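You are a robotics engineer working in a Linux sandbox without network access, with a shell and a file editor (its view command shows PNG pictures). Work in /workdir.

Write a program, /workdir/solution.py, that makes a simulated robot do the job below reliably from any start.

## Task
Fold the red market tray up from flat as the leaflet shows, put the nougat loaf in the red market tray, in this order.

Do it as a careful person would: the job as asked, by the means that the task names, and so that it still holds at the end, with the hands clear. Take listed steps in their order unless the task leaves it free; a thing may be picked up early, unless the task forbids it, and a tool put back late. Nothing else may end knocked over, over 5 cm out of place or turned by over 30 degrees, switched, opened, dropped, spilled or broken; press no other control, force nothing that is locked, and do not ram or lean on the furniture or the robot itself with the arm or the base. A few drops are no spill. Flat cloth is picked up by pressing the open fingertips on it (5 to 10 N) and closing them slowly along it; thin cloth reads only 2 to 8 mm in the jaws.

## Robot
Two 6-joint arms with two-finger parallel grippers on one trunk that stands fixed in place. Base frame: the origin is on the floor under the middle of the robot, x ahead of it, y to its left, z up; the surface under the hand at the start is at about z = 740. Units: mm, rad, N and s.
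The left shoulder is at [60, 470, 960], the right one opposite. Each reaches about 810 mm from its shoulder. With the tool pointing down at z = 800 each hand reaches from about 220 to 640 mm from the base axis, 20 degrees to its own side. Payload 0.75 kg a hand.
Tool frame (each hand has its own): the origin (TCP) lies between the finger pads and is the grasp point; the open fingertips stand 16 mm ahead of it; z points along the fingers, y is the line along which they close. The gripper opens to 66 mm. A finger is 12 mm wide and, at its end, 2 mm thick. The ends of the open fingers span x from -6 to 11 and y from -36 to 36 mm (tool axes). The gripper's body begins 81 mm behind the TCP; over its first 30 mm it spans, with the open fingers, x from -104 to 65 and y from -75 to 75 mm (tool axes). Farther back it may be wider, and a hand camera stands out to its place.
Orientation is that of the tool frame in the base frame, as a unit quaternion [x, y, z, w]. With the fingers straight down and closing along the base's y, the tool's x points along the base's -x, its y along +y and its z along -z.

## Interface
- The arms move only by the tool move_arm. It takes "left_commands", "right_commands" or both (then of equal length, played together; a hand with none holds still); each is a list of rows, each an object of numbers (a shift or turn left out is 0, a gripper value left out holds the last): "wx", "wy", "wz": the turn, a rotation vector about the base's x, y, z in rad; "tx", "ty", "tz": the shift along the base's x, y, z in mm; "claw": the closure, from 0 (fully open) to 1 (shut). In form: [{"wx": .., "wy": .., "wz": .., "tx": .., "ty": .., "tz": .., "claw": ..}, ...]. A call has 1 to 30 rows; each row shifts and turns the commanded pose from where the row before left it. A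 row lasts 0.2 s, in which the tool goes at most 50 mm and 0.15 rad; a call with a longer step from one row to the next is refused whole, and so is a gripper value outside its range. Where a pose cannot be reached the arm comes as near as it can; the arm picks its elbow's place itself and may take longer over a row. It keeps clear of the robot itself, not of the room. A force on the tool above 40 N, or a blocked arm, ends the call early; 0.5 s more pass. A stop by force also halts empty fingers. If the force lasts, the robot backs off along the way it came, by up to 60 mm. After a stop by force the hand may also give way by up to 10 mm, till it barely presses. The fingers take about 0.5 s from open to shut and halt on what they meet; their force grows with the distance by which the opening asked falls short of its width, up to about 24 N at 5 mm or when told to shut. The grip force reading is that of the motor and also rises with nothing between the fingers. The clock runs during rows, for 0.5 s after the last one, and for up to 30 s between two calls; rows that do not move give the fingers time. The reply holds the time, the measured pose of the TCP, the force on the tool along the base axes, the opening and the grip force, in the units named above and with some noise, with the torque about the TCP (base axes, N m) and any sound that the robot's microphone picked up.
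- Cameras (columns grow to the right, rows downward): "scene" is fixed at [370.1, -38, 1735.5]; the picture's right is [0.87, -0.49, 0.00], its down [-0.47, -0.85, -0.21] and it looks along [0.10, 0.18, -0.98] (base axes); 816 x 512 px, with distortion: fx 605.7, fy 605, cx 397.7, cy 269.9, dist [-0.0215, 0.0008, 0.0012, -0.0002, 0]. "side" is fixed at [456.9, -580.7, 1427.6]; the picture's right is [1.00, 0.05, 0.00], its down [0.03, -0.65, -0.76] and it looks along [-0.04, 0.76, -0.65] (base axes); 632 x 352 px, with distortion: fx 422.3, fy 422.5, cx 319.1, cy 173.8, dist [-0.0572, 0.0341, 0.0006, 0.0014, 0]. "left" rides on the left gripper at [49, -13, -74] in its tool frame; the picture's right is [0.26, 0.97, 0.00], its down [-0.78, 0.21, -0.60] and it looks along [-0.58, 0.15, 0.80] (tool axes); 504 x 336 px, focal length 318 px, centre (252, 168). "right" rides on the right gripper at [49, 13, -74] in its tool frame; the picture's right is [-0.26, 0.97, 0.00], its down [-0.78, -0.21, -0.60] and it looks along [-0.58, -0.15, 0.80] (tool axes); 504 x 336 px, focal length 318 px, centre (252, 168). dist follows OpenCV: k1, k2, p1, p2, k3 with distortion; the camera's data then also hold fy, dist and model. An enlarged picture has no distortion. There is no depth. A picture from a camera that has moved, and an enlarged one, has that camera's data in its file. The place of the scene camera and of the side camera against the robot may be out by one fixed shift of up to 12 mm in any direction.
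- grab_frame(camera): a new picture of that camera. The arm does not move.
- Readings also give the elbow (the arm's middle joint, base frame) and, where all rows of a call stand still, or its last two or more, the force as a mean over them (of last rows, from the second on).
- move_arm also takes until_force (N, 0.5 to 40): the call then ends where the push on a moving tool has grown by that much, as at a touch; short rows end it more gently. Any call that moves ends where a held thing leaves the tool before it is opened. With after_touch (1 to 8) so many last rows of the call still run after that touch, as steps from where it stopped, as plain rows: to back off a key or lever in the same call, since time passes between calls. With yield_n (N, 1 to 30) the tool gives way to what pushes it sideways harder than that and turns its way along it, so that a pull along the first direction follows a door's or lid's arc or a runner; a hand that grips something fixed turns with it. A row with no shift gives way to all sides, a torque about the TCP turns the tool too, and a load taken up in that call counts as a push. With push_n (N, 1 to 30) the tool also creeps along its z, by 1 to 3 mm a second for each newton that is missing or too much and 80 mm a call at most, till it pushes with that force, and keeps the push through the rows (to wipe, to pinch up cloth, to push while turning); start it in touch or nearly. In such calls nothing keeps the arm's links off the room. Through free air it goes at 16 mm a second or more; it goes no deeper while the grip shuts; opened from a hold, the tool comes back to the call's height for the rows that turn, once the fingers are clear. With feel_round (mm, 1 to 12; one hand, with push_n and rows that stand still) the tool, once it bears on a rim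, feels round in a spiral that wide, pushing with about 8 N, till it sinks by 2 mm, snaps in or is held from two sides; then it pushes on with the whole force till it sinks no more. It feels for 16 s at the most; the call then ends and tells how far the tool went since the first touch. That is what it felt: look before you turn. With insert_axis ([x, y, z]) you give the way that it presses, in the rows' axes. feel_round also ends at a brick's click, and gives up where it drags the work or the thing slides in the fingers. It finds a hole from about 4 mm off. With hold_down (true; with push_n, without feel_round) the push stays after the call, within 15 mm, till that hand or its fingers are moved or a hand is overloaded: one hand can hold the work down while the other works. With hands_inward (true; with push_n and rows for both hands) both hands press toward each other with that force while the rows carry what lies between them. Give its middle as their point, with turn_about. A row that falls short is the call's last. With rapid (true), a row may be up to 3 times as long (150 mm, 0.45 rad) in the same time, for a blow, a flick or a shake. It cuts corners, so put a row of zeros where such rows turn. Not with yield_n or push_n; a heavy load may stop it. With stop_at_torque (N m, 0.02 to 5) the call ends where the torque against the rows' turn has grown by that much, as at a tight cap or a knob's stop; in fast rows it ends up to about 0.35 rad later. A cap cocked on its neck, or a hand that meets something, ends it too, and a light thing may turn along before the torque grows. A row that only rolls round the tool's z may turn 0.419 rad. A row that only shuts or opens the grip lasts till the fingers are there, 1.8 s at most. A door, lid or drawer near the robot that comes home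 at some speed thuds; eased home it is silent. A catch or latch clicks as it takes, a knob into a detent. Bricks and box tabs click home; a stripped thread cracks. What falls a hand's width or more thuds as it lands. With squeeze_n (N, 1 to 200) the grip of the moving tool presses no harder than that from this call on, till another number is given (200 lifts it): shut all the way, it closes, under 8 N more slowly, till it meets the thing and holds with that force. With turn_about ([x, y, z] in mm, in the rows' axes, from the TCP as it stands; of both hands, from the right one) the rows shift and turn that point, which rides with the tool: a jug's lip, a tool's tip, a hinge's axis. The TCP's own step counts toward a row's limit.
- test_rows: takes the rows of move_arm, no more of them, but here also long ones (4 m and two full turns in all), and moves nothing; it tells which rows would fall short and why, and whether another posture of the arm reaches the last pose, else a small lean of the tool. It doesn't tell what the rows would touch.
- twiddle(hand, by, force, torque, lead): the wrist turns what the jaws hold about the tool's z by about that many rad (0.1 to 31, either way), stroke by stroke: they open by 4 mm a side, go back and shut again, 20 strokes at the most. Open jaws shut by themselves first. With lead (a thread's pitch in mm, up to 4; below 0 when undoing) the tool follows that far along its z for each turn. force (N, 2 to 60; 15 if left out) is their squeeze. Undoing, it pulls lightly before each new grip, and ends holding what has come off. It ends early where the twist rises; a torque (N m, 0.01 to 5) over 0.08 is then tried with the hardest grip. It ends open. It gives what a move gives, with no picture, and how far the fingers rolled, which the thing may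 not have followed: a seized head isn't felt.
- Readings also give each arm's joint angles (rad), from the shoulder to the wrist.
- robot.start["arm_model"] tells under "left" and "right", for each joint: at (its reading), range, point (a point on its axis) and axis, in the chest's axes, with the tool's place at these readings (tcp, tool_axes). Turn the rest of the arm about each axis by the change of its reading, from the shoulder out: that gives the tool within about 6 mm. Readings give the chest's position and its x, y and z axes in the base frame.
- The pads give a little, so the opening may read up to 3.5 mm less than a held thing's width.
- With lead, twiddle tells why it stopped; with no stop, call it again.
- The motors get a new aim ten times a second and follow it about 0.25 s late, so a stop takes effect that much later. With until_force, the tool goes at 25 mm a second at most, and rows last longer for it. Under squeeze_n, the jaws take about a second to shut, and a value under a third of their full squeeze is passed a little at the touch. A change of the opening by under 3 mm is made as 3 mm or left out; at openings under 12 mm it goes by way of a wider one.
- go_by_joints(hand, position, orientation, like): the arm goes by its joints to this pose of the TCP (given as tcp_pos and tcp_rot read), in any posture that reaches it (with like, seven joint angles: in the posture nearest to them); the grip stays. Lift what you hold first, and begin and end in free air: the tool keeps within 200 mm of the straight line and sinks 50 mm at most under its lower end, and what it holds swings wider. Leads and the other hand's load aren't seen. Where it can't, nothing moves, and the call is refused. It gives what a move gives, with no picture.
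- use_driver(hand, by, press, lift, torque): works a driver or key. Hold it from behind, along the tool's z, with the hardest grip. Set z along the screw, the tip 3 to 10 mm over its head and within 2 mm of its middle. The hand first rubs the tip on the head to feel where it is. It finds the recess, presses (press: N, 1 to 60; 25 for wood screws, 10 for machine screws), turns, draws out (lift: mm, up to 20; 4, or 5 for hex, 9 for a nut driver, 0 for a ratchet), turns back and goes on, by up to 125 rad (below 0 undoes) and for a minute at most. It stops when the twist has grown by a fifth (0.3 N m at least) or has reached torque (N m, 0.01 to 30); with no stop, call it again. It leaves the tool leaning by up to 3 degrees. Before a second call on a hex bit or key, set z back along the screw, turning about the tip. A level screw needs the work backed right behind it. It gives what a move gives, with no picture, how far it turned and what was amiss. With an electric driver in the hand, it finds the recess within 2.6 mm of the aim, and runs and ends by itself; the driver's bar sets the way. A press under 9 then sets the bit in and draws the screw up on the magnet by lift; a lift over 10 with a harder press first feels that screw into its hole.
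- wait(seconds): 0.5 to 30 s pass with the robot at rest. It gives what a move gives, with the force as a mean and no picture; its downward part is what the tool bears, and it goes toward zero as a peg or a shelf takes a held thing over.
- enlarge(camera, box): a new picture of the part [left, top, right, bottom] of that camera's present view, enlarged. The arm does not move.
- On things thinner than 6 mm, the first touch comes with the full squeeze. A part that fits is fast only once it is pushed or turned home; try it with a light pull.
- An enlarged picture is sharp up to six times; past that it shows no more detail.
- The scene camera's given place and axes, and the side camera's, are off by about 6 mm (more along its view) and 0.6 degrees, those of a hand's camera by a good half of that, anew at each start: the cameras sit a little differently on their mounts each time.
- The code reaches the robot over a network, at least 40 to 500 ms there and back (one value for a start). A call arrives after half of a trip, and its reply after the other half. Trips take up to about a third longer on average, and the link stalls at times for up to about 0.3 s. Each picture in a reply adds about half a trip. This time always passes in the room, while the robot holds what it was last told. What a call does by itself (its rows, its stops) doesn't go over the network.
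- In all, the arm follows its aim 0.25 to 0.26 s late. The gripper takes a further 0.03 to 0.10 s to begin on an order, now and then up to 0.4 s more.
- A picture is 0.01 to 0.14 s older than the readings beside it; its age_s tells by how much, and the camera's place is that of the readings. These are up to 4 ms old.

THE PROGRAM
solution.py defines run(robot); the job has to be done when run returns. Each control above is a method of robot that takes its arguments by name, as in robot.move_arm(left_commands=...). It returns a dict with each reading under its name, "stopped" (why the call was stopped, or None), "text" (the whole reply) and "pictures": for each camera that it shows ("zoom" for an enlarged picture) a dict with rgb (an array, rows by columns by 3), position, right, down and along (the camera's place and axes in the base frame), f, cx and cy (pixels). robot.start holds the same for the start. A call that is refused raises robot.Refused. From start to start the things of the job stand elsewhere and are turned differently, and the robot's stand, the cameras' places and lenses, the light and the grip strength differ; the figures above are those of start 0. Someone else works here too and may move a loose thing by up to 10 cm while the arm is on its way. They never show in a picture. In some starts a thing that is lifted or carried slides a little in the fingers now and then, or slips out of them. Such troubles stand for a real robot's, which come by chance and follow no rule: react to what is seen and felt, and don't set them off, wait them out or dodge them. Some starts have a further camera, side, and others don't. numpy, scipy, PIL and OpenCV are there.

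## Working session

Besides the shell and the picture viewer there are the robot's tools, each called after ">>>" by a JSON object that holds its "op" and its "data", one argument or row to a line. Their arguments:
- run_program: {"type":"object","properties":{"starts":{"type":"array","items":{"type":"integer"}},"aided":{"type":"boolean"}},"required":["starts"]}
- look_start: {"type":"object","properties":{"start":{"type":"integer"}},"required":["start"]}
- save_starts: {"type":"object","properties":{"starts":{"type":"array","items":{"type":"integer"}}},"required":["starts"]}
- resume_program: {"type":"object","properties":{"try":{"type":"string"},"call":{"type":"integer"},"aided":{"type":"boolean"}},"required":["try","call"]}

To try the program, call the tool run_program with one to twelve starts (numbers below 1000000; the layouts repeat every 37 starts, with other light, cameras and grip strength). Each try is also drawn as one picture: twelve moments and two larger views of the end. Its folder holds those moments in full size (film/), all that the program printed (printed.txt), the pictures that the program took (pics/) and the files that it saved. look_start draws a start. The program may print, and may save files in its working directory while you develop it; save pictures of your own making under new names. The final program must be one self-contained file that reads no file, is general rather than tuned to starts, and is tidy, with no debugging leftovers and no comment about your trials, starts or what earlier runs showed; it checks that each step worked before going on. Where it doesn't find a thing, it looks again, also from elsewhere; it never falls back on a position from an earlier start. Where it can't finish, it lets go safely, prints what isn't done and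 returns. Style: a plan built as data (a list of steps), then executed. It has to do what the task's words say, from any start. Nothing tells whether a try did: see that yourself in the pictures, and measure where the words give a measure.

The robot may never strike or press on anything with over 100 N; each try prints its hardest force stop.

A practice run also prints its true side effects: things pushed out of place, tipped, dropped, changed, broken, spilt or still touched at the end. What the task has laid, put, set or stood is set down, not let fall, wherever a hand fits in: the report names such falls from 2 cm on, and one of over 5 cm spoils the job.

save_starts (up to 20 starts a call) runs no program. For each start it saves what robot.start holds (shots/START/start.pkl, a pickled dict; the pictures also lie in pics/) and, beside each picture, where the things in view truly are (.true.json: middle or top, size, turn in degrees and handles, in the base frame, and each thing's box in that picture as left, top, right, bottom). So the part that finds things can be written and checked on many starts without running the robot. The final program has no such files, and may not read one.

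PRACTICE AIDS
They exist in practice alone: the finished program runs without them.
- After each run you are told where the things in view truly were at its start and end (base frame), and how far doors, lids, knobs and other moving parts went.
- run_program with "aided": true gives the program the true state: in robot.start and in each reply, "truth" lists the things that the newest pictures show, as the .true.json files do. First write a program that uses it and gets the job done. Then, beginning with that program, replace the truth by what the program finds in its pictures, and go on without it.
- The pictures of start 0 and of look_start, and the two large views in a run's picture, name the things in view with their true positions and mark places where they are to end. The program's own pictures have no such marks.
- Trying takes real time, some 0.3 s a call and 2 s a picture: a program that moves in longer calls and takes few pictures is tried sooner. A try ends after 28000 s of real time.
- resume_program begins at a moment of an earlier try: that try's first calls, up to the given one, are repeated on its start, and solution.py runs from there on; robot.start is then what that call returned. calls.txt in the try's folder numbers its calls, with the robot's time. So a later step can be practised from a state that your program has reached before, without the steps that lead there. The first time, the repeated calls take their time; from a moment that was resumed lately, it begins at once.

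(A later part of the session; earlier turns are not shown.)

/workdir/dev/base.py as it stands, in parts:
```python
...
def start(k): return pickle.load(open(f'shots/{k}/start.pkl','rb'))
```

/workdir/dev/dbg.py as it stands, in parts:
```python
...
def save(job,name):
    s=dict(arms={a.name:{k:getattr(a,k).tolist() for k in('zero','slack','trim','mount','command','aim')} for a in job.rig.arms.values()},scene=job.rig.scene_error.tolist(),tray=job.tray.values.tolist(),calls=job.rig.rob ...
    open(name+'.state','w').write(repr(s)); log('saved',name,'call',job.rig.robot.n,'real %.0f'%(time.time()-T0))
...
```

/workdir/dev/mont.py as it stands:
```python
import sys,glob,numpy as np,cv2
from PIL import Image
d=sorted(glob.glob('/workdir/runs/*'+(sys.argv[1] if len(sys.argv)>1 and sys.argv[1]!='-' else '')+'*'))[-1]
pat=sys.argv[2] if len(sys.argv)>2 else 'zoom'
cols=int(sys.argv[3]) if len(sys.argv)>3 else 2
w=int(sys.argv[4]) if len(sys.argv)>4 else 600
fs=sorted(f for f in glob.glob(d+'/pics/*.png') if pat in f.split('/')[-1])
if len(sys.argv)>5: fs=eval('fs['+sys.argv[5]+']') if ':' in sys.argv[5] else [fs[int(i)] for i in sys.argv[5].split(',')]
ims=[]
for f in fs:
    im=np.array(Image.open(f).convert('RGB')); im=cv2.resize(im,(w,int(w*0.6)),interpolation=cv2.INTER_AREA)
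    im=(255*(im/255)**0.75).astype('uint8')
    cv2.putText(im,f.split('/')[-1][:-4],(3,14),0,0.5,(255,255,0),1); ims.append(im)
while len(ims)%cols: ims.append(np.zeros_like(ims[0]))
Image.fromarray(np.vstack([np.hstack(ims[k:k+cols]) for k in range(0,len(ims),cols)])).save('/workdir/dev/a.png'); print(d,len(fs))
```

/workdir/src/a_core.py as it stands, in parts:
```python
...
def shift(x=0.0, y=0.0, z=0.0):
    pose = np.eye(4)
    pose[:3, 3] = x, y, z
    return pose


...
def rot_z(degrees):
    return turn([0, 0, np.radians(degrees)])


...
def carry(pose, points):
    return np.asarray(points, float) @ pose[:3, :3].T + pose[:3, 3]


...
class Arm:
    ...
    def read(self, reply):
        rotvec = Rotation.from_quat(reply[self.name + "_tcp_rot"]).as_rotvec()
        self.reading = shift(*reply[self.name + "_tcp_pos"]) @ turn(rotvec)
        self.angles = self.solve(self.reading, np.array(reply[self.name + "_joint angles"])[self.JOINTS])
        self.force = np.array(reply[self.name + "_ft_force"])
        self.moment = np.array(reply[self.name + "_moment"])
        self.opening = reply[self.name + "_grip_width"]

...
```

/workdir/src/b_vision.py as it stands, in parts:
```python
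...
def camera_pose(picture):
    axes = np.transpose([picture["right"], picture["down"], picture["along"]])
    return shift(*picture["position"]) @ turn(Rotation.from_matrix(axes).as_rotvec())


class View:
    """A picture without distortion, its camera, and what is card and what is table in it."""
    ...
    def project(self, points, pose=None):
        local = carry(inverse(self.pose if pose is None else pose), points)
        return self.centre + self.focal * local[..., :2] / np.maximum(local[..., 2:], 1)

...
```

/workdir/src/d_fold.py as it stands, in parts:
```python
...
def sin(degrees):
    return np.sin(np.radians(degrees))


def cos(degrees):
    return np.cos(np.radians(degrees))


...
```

```bash
cd /workdir; cat src/d_fold.py dev/dbg.py dev/e18.py dev/mk.py dev/L
```

```text
FLIPS = (DOWN, rot_z(180) @ DOWN)       # the two ways round that the jaws can stand


def sin(degrees):
    return np.sin(np.radians(degrees))


def cos(degrees):
    return np.cos(np.radians(degrees))


def easiest(arm, options):
    """Of options (choice, poses of the fingertips), the choice that strains the arm least."""
    rated = [(max(map(arm.strain, poses)), i, choice) for i, (choice, poses) in enumerate(options)]
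    strain, _, choice = min(rated)
    return choice, strain


def on_panel(frame, angle, out, pitch, flip):
    """Fingertips so far out from a crease, with the jaws parallel to its panel folded to the angle."""
    return frame @ rot_x(90 - angle) @ shift(0, 0, out) @ rot_y(pitch) @ flip


Bite = namedtuple("Bite", "opening entry touch shut out")


def bite_of(frame, rest, angle, pitch, flip):
    """How to grip a flap that rests at one angle with jaws that stand at a steeper one.

    The lower finger goes in clear of the flap's edge, moves up to it and stays there while the
    jaws shut; the fingertips then hold the flap so far out from its crease."""
    gap, slope = HEIGHT * sin(angle - rest), np.tan(np.radians(angle - rest))
    lowest = 1 + 8 * sin(abs(pitch))

    def tips(lower_finger, opening):
        out = max((lowest - lower_finger * cos(angle)) / sin(angle), 8 + lowest)
        return frame @ rot_x(90 - angle) @ shift(0, lower_finger + opening / 2, out) @ rot_y(pitch) @ flip, out

    out = tips(-gap, 0)[1]
    depth = HEIGHT * cos(angle - rest) - out
    opening = depth * slope + 22
    return Bite(opening, tips(-gap - 10, opening)[0], tips(-gap - 1, opening)[0],
                tips(-gap - 1, depth * slope + 4)[0], HEIGHT - depth / cos(angle - rest) + 1)


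class Folder(Job):
    def rise(self, arm, height=100):
        """Lift the fingertips straight up, clear of everything on the table."""
        tips = arm.tool @ shift(*TIP)
        if tips[2, 3] < TABLE + height - 10:
            self.rig.move({arm: [Way(shift(0, 0, TABLE + height - tips[2, 3]) @ tips)]}, free=True)

    def approach(self, arm, pose, opening, back=60, squeeze=200):
        """Travel to a place behind the pose, along the fingers, and go in."""
        before = pose @ shift(0, 0, -back)
        self.rise(arm)
        self.rig.travel({arm: shift(0, 0, max(0, TABLE + 100 - before[2, 3])) @ before}, opening, squeeze_n=squeeze)
        self.rig.move({arm: [Way(before), Way(pose @ shift(0, 0, -back / 2))]}, free=True)
        self.rig.move({arm: [Way(pose)]}, step=12)

    def drag(self, arm, goal):
        """Press the open fingertips on the tray's floor and slide it to the goal (x, y, yaw)."""
        start = self.tray.values[:3]
        change = np.r_[goal[:2] - start[:2], wrap(goal[2] - start[2], 180)]
        count = int(max(np.linalg.norm(change[:2]) / 15, abs(change[2]) / 5)) + 1
        places = [Tray(start + change * i / count).pose for i in range(count + 1)]

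        def options():
            for u in (0, 45, -45):
                x, y, _ = carry(places[count // 2], vec(u, 0, 0)) - arm.points[1]
                heading = np.degrees(np.arctan2(y, x)) - start[2] - change[2] / 2
                for lean in (0, -15, -28):
                    hold = shift(u, 0, 1 + 7 * sin(-lean)) @ rot_z(heading) @ rot_y(lean) @ DOWN
                    yield hold, [places[0] @ hold, places[-1] @ hold]

        hold, strain = easiest(arm, options())
        self.note("drag", strain)
        self.approach(arm, places[0] @ hold, 56)
        pull = 2.5 * np.r_[change[:2], 0] / (np.linalg.norm(change[:2]) + 10)
        self.rig.move({arm: [Way(places[0] @ hold, downward(9))]
                       + [Way(place @ hold, downward(9) + pull) for place in places[1:]]}, rest=2)
        aim = places[-1] @ hold
        for _ in range(3):
            miss = difference(places[-1] @ hold, arm.tool @ shift(*TIP)) * (1, 1, 0, 0, 0, 1)
            if np.linalg.norm(miss[:2]) > 3 or abs(miss[5]) > 0.03:
                aim = displaced(aim, miss)
                self.rig.move({arm: [Way(aim, downward(9) + pull)]}, step=10, rest=1)
        self.let_up(arm)
        self.tray = Tray([*(start + change), *self.tray.values[3:]])

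    def let_up(self, arm, opening=None):
        """Take the load off the fingertips where they are, then lift them."""
        tips = arm.tool @ shift(*TIP)
        arm.aim = arm.tool
        self.rig.move({arm: [Way(tips), Way(shift(0, 0, 3) @ tips, opening=opening), Way(shift(0, 0, 12) @ tips),
                             Way(shift(0, 0, TABLE + 100 - tips[2, 3]) @ tips)]})

    def pinch_up(self, arm, crease, along, length, press=13, squeeze=7, tilt=45):
        """Start a flat flap: one fingertip holds the card beside the crease, the other lifts the flap's edge."""
        def tips(roll):
            return self.tray.crease(crease, along) @ shift(0, OPEN / 2 - length - 5, -1) @ rot_x(roll)

        flip, strain = easiest(arm, ((flip, [tips(0) @ flip, tips(-tilt) @ flip]) for flip in FLIPS))
        self.note("pinch", strain)
        frame = self.tray.crease(crease, along)
        self.approach(arm, shift(0, 0, 10) @ tips(3) @ flip, OPEN)
        self.rig.move({arm: [Way(tips(3) @ flip), Way(tips(3) @ flip, downward(press))]}, step=4)
        for roll in np.arange(2.3, -1, -0.35):
            self.rig.move({arm: [Way(tips(roll) @ flip, downward(press))]})
            if arm.moment @ frame[:3, 0] > -0.01 * press:
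                break
        self.rig.move({arm: [Way(tips(roll) @ flip, downward(press), 44)]}, rest=5, squeeze_n=squeeze)
        self.note("pinched", roll, arm.opening)
        inner = vec(0, flip[1, 1] * arm.opening / 2, TIP[2])
        pivot = tips(roll) @ shift(0, arm.opening / 2, 0)
        self.rig.move({arm: [Way(pivot @ rot_x(-angle) @ flip, downward(press))
                             for angle in np.arange(0, tilt + 1, 2.5)]}, point=inner)
        self.note("tilted", arm.opening)
        self.let_up(arm, OPEN)

    def seize(self, arm, bite):
        """Slip the lower finger under a flap that stands up a little and shut the jaws on it."""
        self.approach(arm, bite.entry, bite.opening)
        self.rig.move({arm: [Way(bite.touch), Way(bite.touch), Way(bite.shut), Way(bite.shut, opening=0)]}, rest=2)
        self.note("shut", arm.opening, carry(inverse(bite.shut), carry(arm.tool, TIP)))

    def release(self, arm, pose, opening=36):
        """Go to the pose, open the jaws there and draw the fingers off the card."""
        self.rig.move({arm: [Way(pose), Way(pose), Way(pose, opening=opening), Way(pose),
                             Way(pose @ shift(0, 0, -55))]})

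    def lift_plans(self, tray, end, side, to=62):
        ear, wall = ("ear", end, side), ("wall", side)
        angle = np.clip(tray[ear] + 26, 50, 75)
        for flip in FLIPS:
            for pitch in (5, 15, 25):
                pitch *= side * end
                bite = bite_of(tray.crease(ear, 70 * side), tray[ear], angle, pitch, flip)
                path = [on_panel(tray.folded({wall: lift}).crease(ear, 70 * side), angle - lift / 12, bite.out, pitch, flip)
                        for lift in np.linspace(0, to, 13)]
                yield (bite, path), [bite.entry, path[6], path[-1]]

    def lift_wall(self, arm, end, side):
        """Raise a flat long wall by one of its ears, which stands up a little."""
        (bite, path), strain = easiest(arm, self.lift_plans(self.tray, end, side))
        self.note("lift", strain)
        self.seize(arm, bite)
        self.rig.move({arm: [Way(pose) for pose in path]}, rest=12)
        self.note("lifted", arm.opening)
        self.release(arm, path[7])

    def bend_plans(self, tray, side, to):
        rest = tray["wall", side]
        angle = max(rest, np.clip(rest + 25, 55, 75))
        for flip in FLIPS:
            for along in (0, 55, -55):
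                for pitch in (0, 25, -25):
                    frame = tray.crease(("wall", side), along)
                    bite = bite_of(frame, rest, angle, pitch, flip)
                    path = [on_panel(frame, a, bite.out, pitch, flip) for a in (*np.linspace(angle, to, 12), 0.66 * to - 4)]
                    yield (bite, path), [bite.entry, path[6], path[-2]]

    def bend_wall(self, arm, side, to, dwell=0):
        """Take a long wall that stands up a little by its faces and bend it to the angle."""
        (bite, path), strain = easiest(arm, self.bend_plans(self.tray, side, to))
        self.note("bend", strain, bite.out)
        self.seize(arm, bite)
        self.rig.move({arm: [Way(pose) for pose in path[:-1]]}, rest=1)
        if dwell:
            self.rig.take(self.rig.robot.wait(seconds=dwell))
        self.note("bent", to, arm.opening, arm.force)
        self.release(arm, path[-1])

    def carry_plans(self, tray, places):
        for side in (1, -1):
            if tray["wall", side] > 75:
                for flip in FLIPS:
                    for pitch in (0, 20, -20):
                        grip = inverse(tray.pose) @ on_panel(tray.crease(("wall", side)), tray["wall", side], 18, pitch, flip)
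                        path = [place @ grip for place in places]
                        yield path, path[::max(1, len(path) // 8)] + path[-1:]

    def slide(self, arm, goal, turns):
        """Take the tray by a long wall and slide it to the goal (x, y), turning it by one of the angles."""
        start = self.tray.values[:3]

        def options():
            for angle in turns:
                change = np.r_[goal[:2] - start[:2], angle]
                count = int(max(np.linalg.norm(change[:2]) / 20, abs(angle) / 6)) + 1
                for path, poses in self.carry_plans(self.tray, [Tray(start + change * i / count).pose for i in range(count + 1)]):
                    yield (path, change), poses

        (path, change), strain = easiest(arm, options())
        self.note("slide", strain)
        self.approach(arm, path[0], 34)
        self.rig.move({arm: [Way(path[0], opening=0)]}, rest=2)
        self.rig.move({arm: [Way(shift(0, 0, 1) @ pose) for pose in path]})
        self.release(arm, path[-1])
        self.tray = Tray([*(start + change), *self.tray.values[3:]])

    def hold(self, arm, end):
        """Grip a long wall away from an end, and set it upright; gives the fingertips' pose."""
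        def options():
            for side in (1, -1):
                frame = self.tray.crease(("wall", side), -50 * end)
                for flip in FLIPS:
                    for pitch in (30, 40):
                        poses = [on_panel(frame, a, 12, pitch * end * side, flip) for a in (self.tray["wall", side], 92)]
                        yield (side, poses), poses

        (side, poses), strain = easiest(arm, options())
        self.note("hold", strain, side)
        self.approach(arm, poses[0], 30)
        self.rig.move({arm: [Way(poses[0], opening=0)] * 3 + [Way(poses[1])]})
        self.tray["wall", side] = 92
        return poses

    def tuck_ear(self, arm, end, side, to=131):
        ear = "ear", end, side
        rest = self.tray[ear]

        def options():
            frame = self.tray.crease(ear, 68 * side)
            for flip in FLIPS:
                path = [on_panel(frame, a, 33, 90 * side * end, flip) for a in (*np.linspace(rest, to, 16), 85)]
                yield path, path[::5]

        path, strain = easiest(arm, options())
        self.note("ear", strain)
        self.approach(arm, path[0], 34)
        self.rig.move({arm: [Way(path[0], opening=0)] * 3 + [Way(pose) for pose in path[1:-1]]})
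        self.rig.take(self.rig.robot.wait(seconds=4))
        self.note("tucked", arm.opening, carry(inverse(path[-2]), carry(arm.tool, TIP)))
        self.release(arm, path[-1], 20)
import time,pickle
np.set_printoptions(precision=1, suppress=True, linewidth=200)
LOG=open('log.txt','w'); T0=time.time()
def log(*a): print(*a,file=LOG,flush=True)
def truth(job): return {t['name'].replace('red market tray','').strip():t for t in job.rig.reply.get('truth',[])}
def true_tray(job):
    T=truth(job); t=T['']; y=job.tray.values[2]; y=y+wrap(t['yaw']-y,180); tr=Tray([*t['centre'][:2],y]+[0]*12); fl=1 if abs(wrap(y-t['yaw']))<90 else -1
    for n,x in T.items():
        if 'now' not in x: continue
        e=fl*(1 if 'right' in n else -1); s=fl*(-1 if 'front' in n else 1)
        k=('ear',e,s) if 'ear' in n else ('outer',e) if 'outer' in n else ('top',e) if 'top' in n else ('inner',e) if 'inner' in n else ('wall',s)
        tr[k]=x['now']
    return tr
def nm(k): return k[0][0]+''.join('+-'[i<0] for i in k[1:])
def st(tr): return '@%.0f,%.0f/%.0f '%tuple(tr.values[:3])+' '.join('%s=%.0f'%(nm(k),tr[k]) for k in CREASES if abs(tr[k])>1.5)
def ang(job):
    if '' not in truth(job): return ''
    snd=[l for l in job.rig.reply['text'].split('\n') if 'ound' in l or 'click' in l or 'heard' in l]; tl=truth(job)['']['tilt']
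    return st(true_tray(job))+(' tilt%d'%tl if tl else '')+(' '+str(snd) if snd else '')+(' STOP '+job.rig.reply['stopped'][:60] if job.rig.reply.get('stopped') else '')
def show(job,arm,frame,tag='',point=TIP):
    I=inverse(frame); T=I@arm.tool@shift(*point); e=difference(T,I@arm.aim@shift(*point))
    log(tag,arm.name[0],T[:3,3],'e',e[:3],np.degrees(e[3:]),'F',(I[:3,:3]@arm.force).round().astype(int),'M%.2f'%(I[:3,:3]@arm.moment)[0],'w',arm.opening,ang(job))
def side(job,rad=130,cam='side'):
    c=job.rig.robot.start['pictures'][cam]; x,y,z=carry(inverse(camera_pose(c)),job.tray.pose[:3,3]+[0,0,30]); H,W=c['rgb'].shape[:2]; hh=rad*c['f']/z; hw=hh*W/H
    u=np.clip(c['cx']+c['f']*x/z,hw,W-hw); v=np.clip(c['cy']+c['f']*y/z,hh,H-hh); job.rig.take(job.rig.robot.enlarge(camera=cam,box=[int(u-hw),int(v-hh),int(u+hw),int(v+hh)]))
def save(job,name):
    s=dict(arms={a.name:{k:getattr(a,k).tolist() for k in('zero','slack','trim','mount','command','aim')} for a in job.rig.arms.values()},scene=job.rig.scene_error.tolist(),tray=job.tray.values.tolist(),calls=job.rig.robot.n,extra=getattr(job,'extra',None))
    open(name+'.state','w').write(repr(s)); log('saved',name,'call',job.rig.robot.n,'real %.0f'%(time.time()-T0))
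class Count:
    def __init__(s,r,n=0,start=None): s.r=r; s.n=n; s.start=start or r.start; s.Refused=r.Refused
    def __getattr__(s,k):
        def f(**kw): s.n+=1; return getattr(s.r,k)(**kw)
        return f
class Dev(Folder):
    def note(s,tag,*a): log(tag,*[np.round(x,2) if not isinstance(x,str) else x for x in a],'|',ang(s))
    def look(s,*a,**k): s.tray=true_tray(s); log('look',st(s.tray))
def begin(robot):
    if STATE is None: return Dev(Count(robot))
    import base64,zlib
    s0=pickle.loads(zlib.decompress(base64.b64decode(START0)))
    for c in s0['pictures'].values(): c['rgb']=np.zeros(c['rgb'],'u1')
    job=Dev(Count(robot,STATE['calls'],s0))
    for a in job.rig.arms.values():
        for k,v in STATE['arms'][a.name].items(): setattr(a,k,np.array(v))
    job.rig.scene_error=np.array(STATE['scene']); job.tray=Tray(STATE['tray']); job.rig.take(robot.start); job.extra=STATE['extra']; return job
def wall(job,end,s):
    arm=job.left
    job.pinch_up(arm,('ear',end,s),68*s,48); job.look()
    job.lift_wall(arm,end,s); job.look()
    for i in range(2):
        job.bend_wall(arm,s,131,5); job.look(); r=job.tray['wall',s]
        if r>74: break
def run(robot):
    job=begin(robot); rig,arm=job.rig,job.left; S=vec(385,200,90); job.look()
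    job.bend_wall(arm,-1,131,5); job.look()
    d=wrap(270-job.tray.values[2]); job.slide(arm,S,(d%360,d%360-360)); job.look()
    wall(job,-1,1)
    job.rise(arm); job.park(arm); side(job,200); job.rig.scene_view(job.tray.pose[:3,3],200); save(job,'walls')
    job.hold(job.right,-1); job.look()
    for s in(1,-1): job.tuck_ear(arm,-1,s); job.look()
    job.rise(arm); side(job,150); job.rig.scene_view(job.tray.pose[:3,3],200); save(job,'ears')
import sys,glob,pickle,zlib,base64,re,os
os.chdir('/workdir'); src=''.join(open(f).read() for f in sorted(glob.glob('src/[a-y]_*.py')))+open('dev/dbg.py').read(); st='STATE=None\n'
if len(sys.argv)>2:
    d=sorted(glob.glob('runs/'+sys.argv[2]+'*/'+sys.argv[3]+'.state'))[-1]; k=int(re.search(r'start(\d+)',d).group(1)); s0=pickle.load(open(f'shots/{k}/start.pkl','rb'))
    for c in s0['pictures'].values(): c['rgb']=c['rgb'].shape
    s=open(d).read(); st='STATE='+s+'\nSTART0='+repr(base64.b64encode(zlib.compress(pickle.dumps(s0))))+'\n'; print(d,eval(s)['calls'])
open('solution.py','w').write(src+st+open('dev/'+sys.argv[1]+'.py').read())
#!/bin/bash
cd /workdir; for d in $(ls -d runs/*/ | tail -${1:-1}); do echo $d; cat $d/log.txt; done
```

```bash
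cd /workdir; dev/L; ls runs/032_start1 runs/032_start1/film; cat runs/032_start1/calls.txt | cut -c1-150 | sed -n 80,165p | head -30; python3 dev/mont.py 032 'film/*' 4 400
```

```text
runs/032_start1/
look @396,187/95 w-=70 e+-=12
bend 0.65 10.03 | @396,187/95 w-=70 e+-=12
shut 0.8 [ 1.8  2.  -1.4] | @404,187/95 w-=75 e+-=12
bent 131 0.8 [ 1.7 -1.7  4.6] | @401,188/96 w-=131
look @402,189/95 w-=77 e+-=10
slide 0.76 | @402,189/95 w-=77 e+-=10
look @388,196/-90 w-=77 e+-=10
pinch 0.76 | @388,196/-90 w-=77 e+-=10
pinched 1.6 63.4 | @388,197/-90 w-=77 e+-=10
tilted 56.6 | @389,197/-90 e-+=56 w-=77 e+-=10
look @390,195/-90 e-+=25 w-=77 e+-=10
lift 0.88 | @390,195/-90 e-+=25 w-=77 e+-=10
shut 1.8 [-0.5 11.1 -1.8] | @389,191/-91 e-+=42 w-=77 e+-=10
lifted 0.8 | @394,189/-90 w+=60 e-+=45 w-=77 e+-=10 tilt1
look @394,189/-88 w+=31 e-+=26 w-=77 e+-=10
bend 1.07 17.0 | @394,189/-88 w+=31 e-+=26 w-=77 e+-=10
shut 1.8 [ 2.8  6.3 -9. ] | @401,187/-89 w+=49 e-+=25 w-=77 e+-=10
bent 131 0.8 [ 0.6 -2.2  0.4] | @401,188/-89 w+=116 e-+=20 w-=77 e+-=10 o+=2 o-=-8 t-=5 i-=2 tilt2
look @405,184/-91 w+=61 e-+=19 w-=76 e+-=10
bend 0.76 10.26 | @405,184/-91 w+=61 e-+=19 w-=76 e+-=10
shut 1.0 [-3.   0.3 -7.6] | @416,180/-95 w+=75 e-+=19 w-=76 e+-=10
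bent 131 0.8 [-2.3  1.5 20.5] | @419,174/-92 w+=126 w-=76 e+-=10 tilt8
look @414,182/-91 w+=74 e-+=10 w-=76 e+-=10
saved walls call 138 real 104
hold 1.08 -1 | @414,182/-91 w+=74 e-+=10 w-=76 e+-=10
look @420,185/-92 w+=74 e-+=10 w-=92 e+-=10
ear 0.62 | @420,185/-92 w+=74 e-+=10 w-=92 e+-=10 tilt1
tucked 1.0 [-4.4  6.  -6.3] | @420,187/-92 w+=58 e-+=128 w-=92 e+-=10 o+=2 tilt2
look @419,186/-92 w+=63 e-+=74 w-=92 e+-=10
ear 0.48 | @419,186/-92 w+=63 e-+=74 w-=92 e+-=10 tilt1
tucked 5.0 [-3.1 16.1 -3.4] | @427,183/-96 w+=63 e-+=74 w-=85 e+-=16 e--=112 o-=-2 tilt1
look @422,186/-92 w+=63 e-+=74 w-=91 e+-=16 e--=65 o+=2 o-=-2
saved ears call 161 real 160
runs/032_start1:
calls.txt
ears.state
film
film.png
log.txt
pics
printed.txt
solution.py
walls.state

runs/032_start1/film:
00_192s.png
01_203s.png
02_229s.png
03_243s.png
04_256s.png
05_273s.png
06_309s.png
07_329s.png
08_347s.png
09_370s.png
10_413s.png
11_432s.png
80 186.6 s move_arm
81 188.8 s move_arm
82 192.3 s move_arm
83 195.3 s move_arm
84 197.3 s move_arm
85 200.9 s move_arm
86 202.5 s move_arm
87 203.9 s move_arm
88 206.3 s move_arm
89 209.7 s move_arm
90 215.5 s wait
91 219.6 s move_arm
92 222.1 s move_arm
93 229.0 s move_arm
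94 231.2 s move_arm
95 232.8 s move_arm
96 234.2 s move_arm
97 235.8 s move_arm
98 242.8 s move_arm
99 244.0 s move_arm
100 246.2 s move_arm
101 247.4 s move_arm
102 254.1 s move_arm
103 255.7 s move_arm
104 257.1 s move_arm
105 258.8 s move_arm
106 259.8 s move_arm
107 260.8 s move_arm
108 261.7 s move_arm
109 268.5 s move_armTraceback (most recent call last):
  File "/workdir/dev/mont.py", line 15, in <module>
    Image.fromarray(np.vstack([np.hstack(ims[k:k+cols]) for k in range(0,len(ims),cols)])).save('/workdir/dev/a.png'); print(d,len(fs))
                    ~~~~~~~~~^^^^^^^^^^^^^^^^^^^^^^^^^^^^^^^^^^^^^^^^^^^^^^^^^^^^^^^^^^^^
    return _nx.concatenate(arrs, 0, dtype=dtype, casting=casting)
           ~~~~~~~~~~~~~~~^^^^^^^^^^^^^^^^^^^^^^^^^^^^^^^^^^^^^^^
ValueError: need at least one array to concatenate
```

View /workdir/dev/a.png

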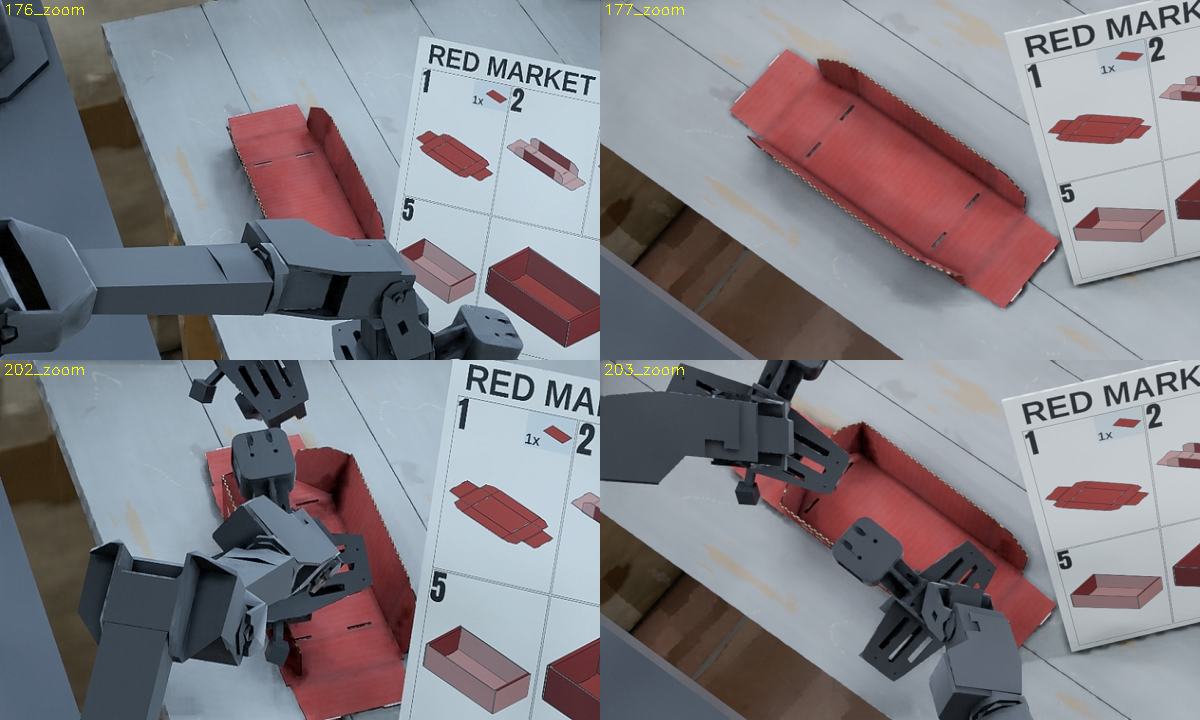

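```bash
cd /workdir; cat dev/mont.py; cat runs/032_start1/printed.txt | tail -5; cat shots/1/pics/000_scene.true.json | python3 -c "
import json,sys
d=json.load(sys.stdin)
for t in (d if isinstance(d,list) else d.get('things',d)):
    if 'tray' not in t['name']: print(t)
"
```

```text
import sys,glob,numpy as np,cv2
from PIL import Image
d=sorted(glob.glob('/workdir/runs/*'+(sys.argv[1] if len(sys.argv)>1 and sys.argv[1]!='-' else '')+'*'))[-1]
pat=sys.argv[2] if len(sys.argv)>2 else 'zoom'
cols=int(sys.argv[3]) if len(sys.argv)>3 else 2
w=int(sys.argv[4]) if len(sys.argv)>4 else 600
fs=sorted(f for f in glob.glob(d+'/pics/*.png') if pat in f.split('/')[-1])
if len(sys.argv)>5: fs=eval('fs['+sys.argv[5]+']') if ':' in sys.argv[5] else [fs[int(i)] for i in sys.argv[5].split(',')]
ims=[]
for f in fs:
    im=np.array(Image.open(f).convert('RGB')); im=cv2.resize(im,(w,int(w*0.6)),interpolation=cv2.INTER_AREA)
    im=(255*(im/255)**0.75).astype('uint8')
    cv2.putText(im,f.split('/')[-1][:-4],(3,14),0,0.5,(255,255,0),1); ims.append(im)
while len(ims)%cols: ims.append(np.zeros_like(ims[0]))
Image.fromarray(np.vstack([np.hstack(ims[k:k+cols]) for k in range(0,len(ims),cols)])).save('/workdir/dev/a.png'); print(d,len(fs))
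{'name': 'nougat loaf', 'centre': [489.0, -341.0, 757.0], 'size': [144.0, 54.0, 34.0], 'yaw': -178.0, 'tilt': 0, 'foot_top_z': [740.0, 774.0], 'box': [478, 262, 547, 349]}
{'name': 'leaflet', 'centre': [714.0, 13.0, 873.0], 'size': [420.0, 193.0, 265.0], 'yaw': -74.0, 'tilt': 0, 'foot_top_z': [740.0, 1005.0], 'box': [296, -4, 582, 183]}
```

View /workdir/runs/032_start1/film.png

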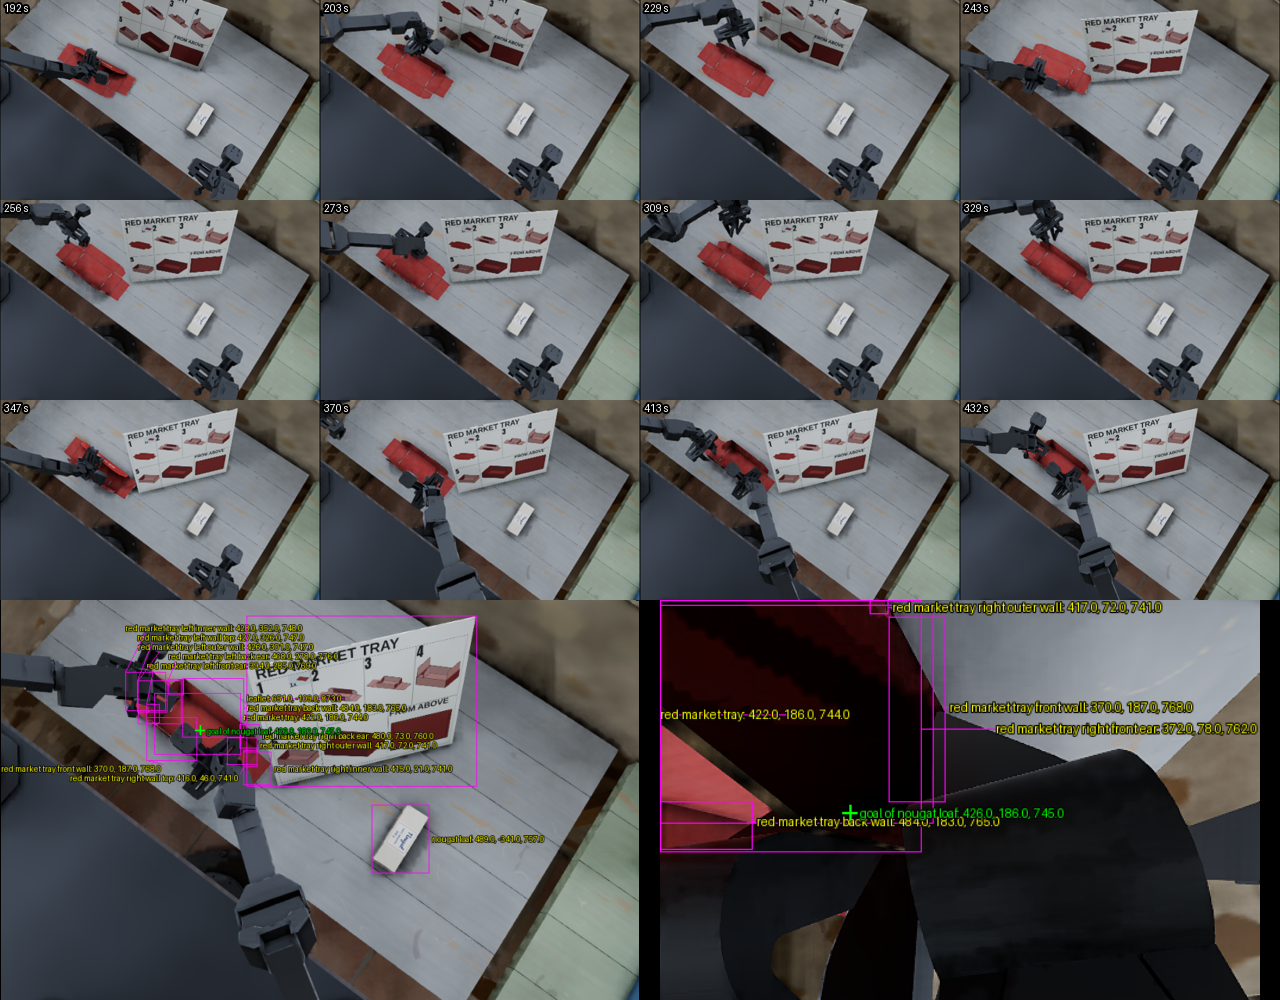

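```bash
cd /workdir
cat dev/base.py; cat dev/top.py; cat > dev/t3.py <<'E'
exec(open('/workdir/dev/base.py').read())
import json
for k in range(37):
    d=json.load(open(f'/workdir/shots/{k}/pics/000_scene.true.json'))
    T={t['name']:t for t in (d if isinstance(d,list) else d['things'])}
    t=T.get('leaflet'); 
    if not t: print(k,'none'); continue
    P=shift(*t['centre'])@rot_z(t['yaw']); s=np.array(t['size'])/2
    c=carry(P,[(-s[0],-s[1],0),(s[0],-s[1],0)])[:,:2]
    tr=T['red market tray']; lo=T['nougat loaf']
    print(k,t['size'],t['yaw'],c.round().tolist(),'tray',tr['centre'][:2],tr['yaw'],'loaf',lo['centre'][:2],lo['yaw'],lo['size'],[n for n in T if 'tray' not in n and n not in('leaflet','nougat loaf')])
E
python3 dev/t3.py
```

```text
import glob,pickle,os
os.chdir('/workdir')
exec(''.join(open(f).read() for f in sorted(glob.glob('src/[a-y]_*.py'))))
np.set_printoptions(precision=2, suppress=True, linewidth=200)
def start(k): return pickle.load(open(f'shots/{k}/start.pkl','rb'))
import pickle,numpy as np,cv2,sys
from PIL import Image
ims=[]
for k in range(37):
    s=pickle.load(open(f'shots/{k}/start.pkl','rb')); c=s['pictures']['scene']
    X,Y=np.meshgrid(np.arange(900,50,-4.),np.arange(600,-500,-4.),indexing='ij')
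    P=np.stack([X,Y,X*0+740],-1)-c['position']; z=P@c['along']
    u=c['cx']+c['f']*(P@c['right'])/z; v=c['cy']+c['f']*(P@c['down'])/z
    im=cv2.remap(np.ascontiguousarray(c['rgb']),u.astype('f4'),v.astype('f4'),cv2.INTER_LINEAR)
    px=lambda x,y:(int((600-y)/4),int((900-x)/4))
    cv2.rectangle(im,px(479,248),px(281,-128),(0,255,0),1); cv2.putText(im,str(k),(2,14),0,.5,(255,255,0),2)
    ims.append(cv2.resize(im,None,fx=.75,fy=.75,interpolation=cv2.INTER_AREA))
while len(ims)%7: ims.append(ims[0]*0)
Image.fromarray(np.vstack([np.hstack(ims[k:k+7]) for k in range(0,len(ims),7)])).save('dev/a.png')
0 none
1 [420.0, 193.0, 265.0] -74.0 [[563.0, 188.0], [679.0, -215.0]] tray [423.0, 8.0] 100.0 loaf [489.0, -341.0] -178.0 [144.0, 54.0, 34.0] []
2 none
3 [420.0, 193.0, 265.0] -95.0 [[709.0, 368.0], [673.0, -51.0]] tray [466.0, 37.0] -51.0 loaf [435.0, -216.0] -169.0 [144.0, 54.0, 34.0] []
4 none
5 [420.0, 193.0, 265.0] -99.0 [[635.0, 253.0], [569.0, -162.0]] tray [321.0, 20.0] -123.0 loaf [466.0, -218.0] 158.0 [144.0, 54.0, 34.0] []
6 [420.0, 193.0, 265.0] -73.0 [[513.0, 254.0], [636.0, -148.0]] tray [328.0, 19.0] -53.0 loaf [451.0, -222.0] -77.0 [144.0, 54.0, 34.0] []
7 [420.0, 193.0, 265.0] -90.0 [[568.0, 271.0], [568.0, -149.0]] tray [392.0, 112.0] 84.0 loaf [441.0, -232.0] -27.0 [144.0, 54.0, 34.0] []
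8 none
9 none
10 [420.0, 193.0, 265.0] -86.0 [[509.0, 337.0], [538.0, -82.0]] tray [281.0, 128.0] 98.0 loaf [425.0, -168.0] -6.0 [144.0, 54.0, 34.0] []
11 none
12 [420.0, 193.0, 265.0] -78.0 [[584.0, 423.0], [671.0, 13.0]] tray [376.0, 142.0] -114.0 loaf [464.0, -132.0] -154.0 [144.0, 54.0, 34.0] []
13 [420.0, 193.0, 265.0] -96.0 [[641.0, 420.0], [597.0, 2.0]] tray [453.0, 226.0] 94.0 loaf [417.0, -118.0] -123.0 [144.0, 54.0, 34.0] []
14 [420.0, 193.0, 265.0] -94.0 [[604.0, 205.0], [575.0, -214.0]] tray [383.0, 44.0] 89.0 loaf [412.0, -231.0] 118.0 [144.0, 54.0, 34.0] []
15 none
16 [420.0, 193.0, 265.0] -77.0 [[509.0, 396.0], [603.0, -13.0]] tray [382.0, 244.0] 87.0 loaf [465.0, -109.0] 34.0 [144.0, 54.0, 34.0] []
17 none
18 [420.0, 193.0, 265.0] -81.0 [[623.0, 254.0], [689.0, -161.0]] tray [473.0, 57.0] -62.0 loaf [422.0, -140.0] -167.0 [144.0, 54.0, 34.0] []
19 [420.0, 193.0, 265.0] -84.0 [[572.0, 399.0], [616.0, -19.0]] tray [459.0, 73.0] -93.0 loaf [440.0, -218.0] 73.0 [144.0, 54.0, 34.0] []
20 [420.0, 193.0, 265.0] -95.0 [[526.0, 484.0], [490.0, 65.0]] tray [295.0, 176.0] -104.0 loaf [408.0, -107.0] -6.0 [144.0, 54.0, 34.0] []
21 none
22 none
23 [420.0, 193.0, 265.0] -93.0 [[617.0, 371.0], [595.0, -49.0]] tray [411.0, 105.0] 61.0 loaf [424.0, -120.0] -1.0 [144.0, 54.0, 34.0] []
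24 none
25 [420.0, 193.0, 265.0] -87.0 [[667.0, 227.0], [689.0, -193.0]] tray [443.0, 285.0] 132.0 loaf [445.0, -241.0] 144.0 [144.0, 54.0, 34.0] []
26 none
27 [420.0, 193.0, 265.0] -90.0 [[588.0, 449.0], [588.0, 29.0]] tray [411.0, 106.0] -105.0 loaf [494.0, -146.0] 50.0 [144.0, 54.0, 34.0] []
28 none
29 [420.0, 193.0, 265.0] -103.0 [[686.0, 360.0], [592.0, -49.0]] tray [362.0, 38.0] 42.0 loaf [421.0, -206.0] 105.0 [144.0, 54.0, 34.0] []
30 [420.0, 193.0, 265.0] -79.0 [[577.0, 442.0], [657.0, 29.0]] tray [476.0, 214.0] 108.0 loaf [420.0, -169.0] 17.0 [144.0, 54.0, 34.0] []
31 [420.0, 193.0, 265.0] -80.0 [[460.0, 325.0], [533.0, -89.0]] tray [303.0, 160.0] 92.0 loaf [395.0, -249.0] -75.0 [144.0, 54.0, 34.0] []
32 none
33 none
34 [420.0, 193.0, 265.0] -103.0 [[671.0, 363.0], [577.0, -46.0]] tray [435.0, 42.0] -107.0 loaf [479.0, -307.0] -102.0 [144.0, 54.0, 34.0] []
35 [420.0, 193.0, 265.0] -96.0 [[681.0, 503.0], [637.0, 85.0]] tray [520.0, 212.0] -88.0 loaf [432.0, -51.0] 165.0 [144.0, 54.0, 34.0] []
36 none
```

```bash
cd /workdir; cat > dev/t4.py <<'E'
exec(open('/workdir/dev/base.py').read())
import json
from PIL import Image
ims=[]
for k in (31,20,10,1,6,0):
    s=start(k); c=s['pictures']['scene']; v=View(c,camera_pose(c)); im=np.ascontiguousarray(c['rgb']).copy()
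    im=(255*(im/255)**0.7).astype('u1')
    T={}
    for cam in ('scene','side','left','right'):
        try: d=json.load(open(f'/workdir/shots/{k}/pics/000_{cam}.true.json'))
        except: continue
        T.update({t['name']:t for t in (d if isinstance(d,list) else d['things'])})
    t=T.get('leaflet')
    if t:
        P=shift(*t['centre'])@rot_z(t['yaw']); h=np.array(t['size'])/2
        for z,col in((-h[2],(0,255,0)),(h[2],(255,0,255))):
            p=v.project(carry(P,[(-h[0],-h[1],z),(h[0],-h[1],z),(h[0],h[1],z),(-h[0],h[1],z)])); cv2.polylines(im,[np.int32(p)],True,col,1)
    a=np.radians(np.arange(0,361,10)); p=v.project(np.c_[385+196*np.cos(a),200+196*np.sin(a),a*0+740]); cv2.polylines(im,[np.int32(p)],True,(255,255,0),1)
    cv2.putText(im,str(k),(3,24),0,1,(255,255,0),2); ims.append(cv2.resize(im,(660,414)))
Image.fromarray(np.vstack([np.hstack(ims[k:k+2]) for k in range(0,6,2)])).save('dev/a.png')
E
python3 dev/t4.py
```

```text
(no output)
```

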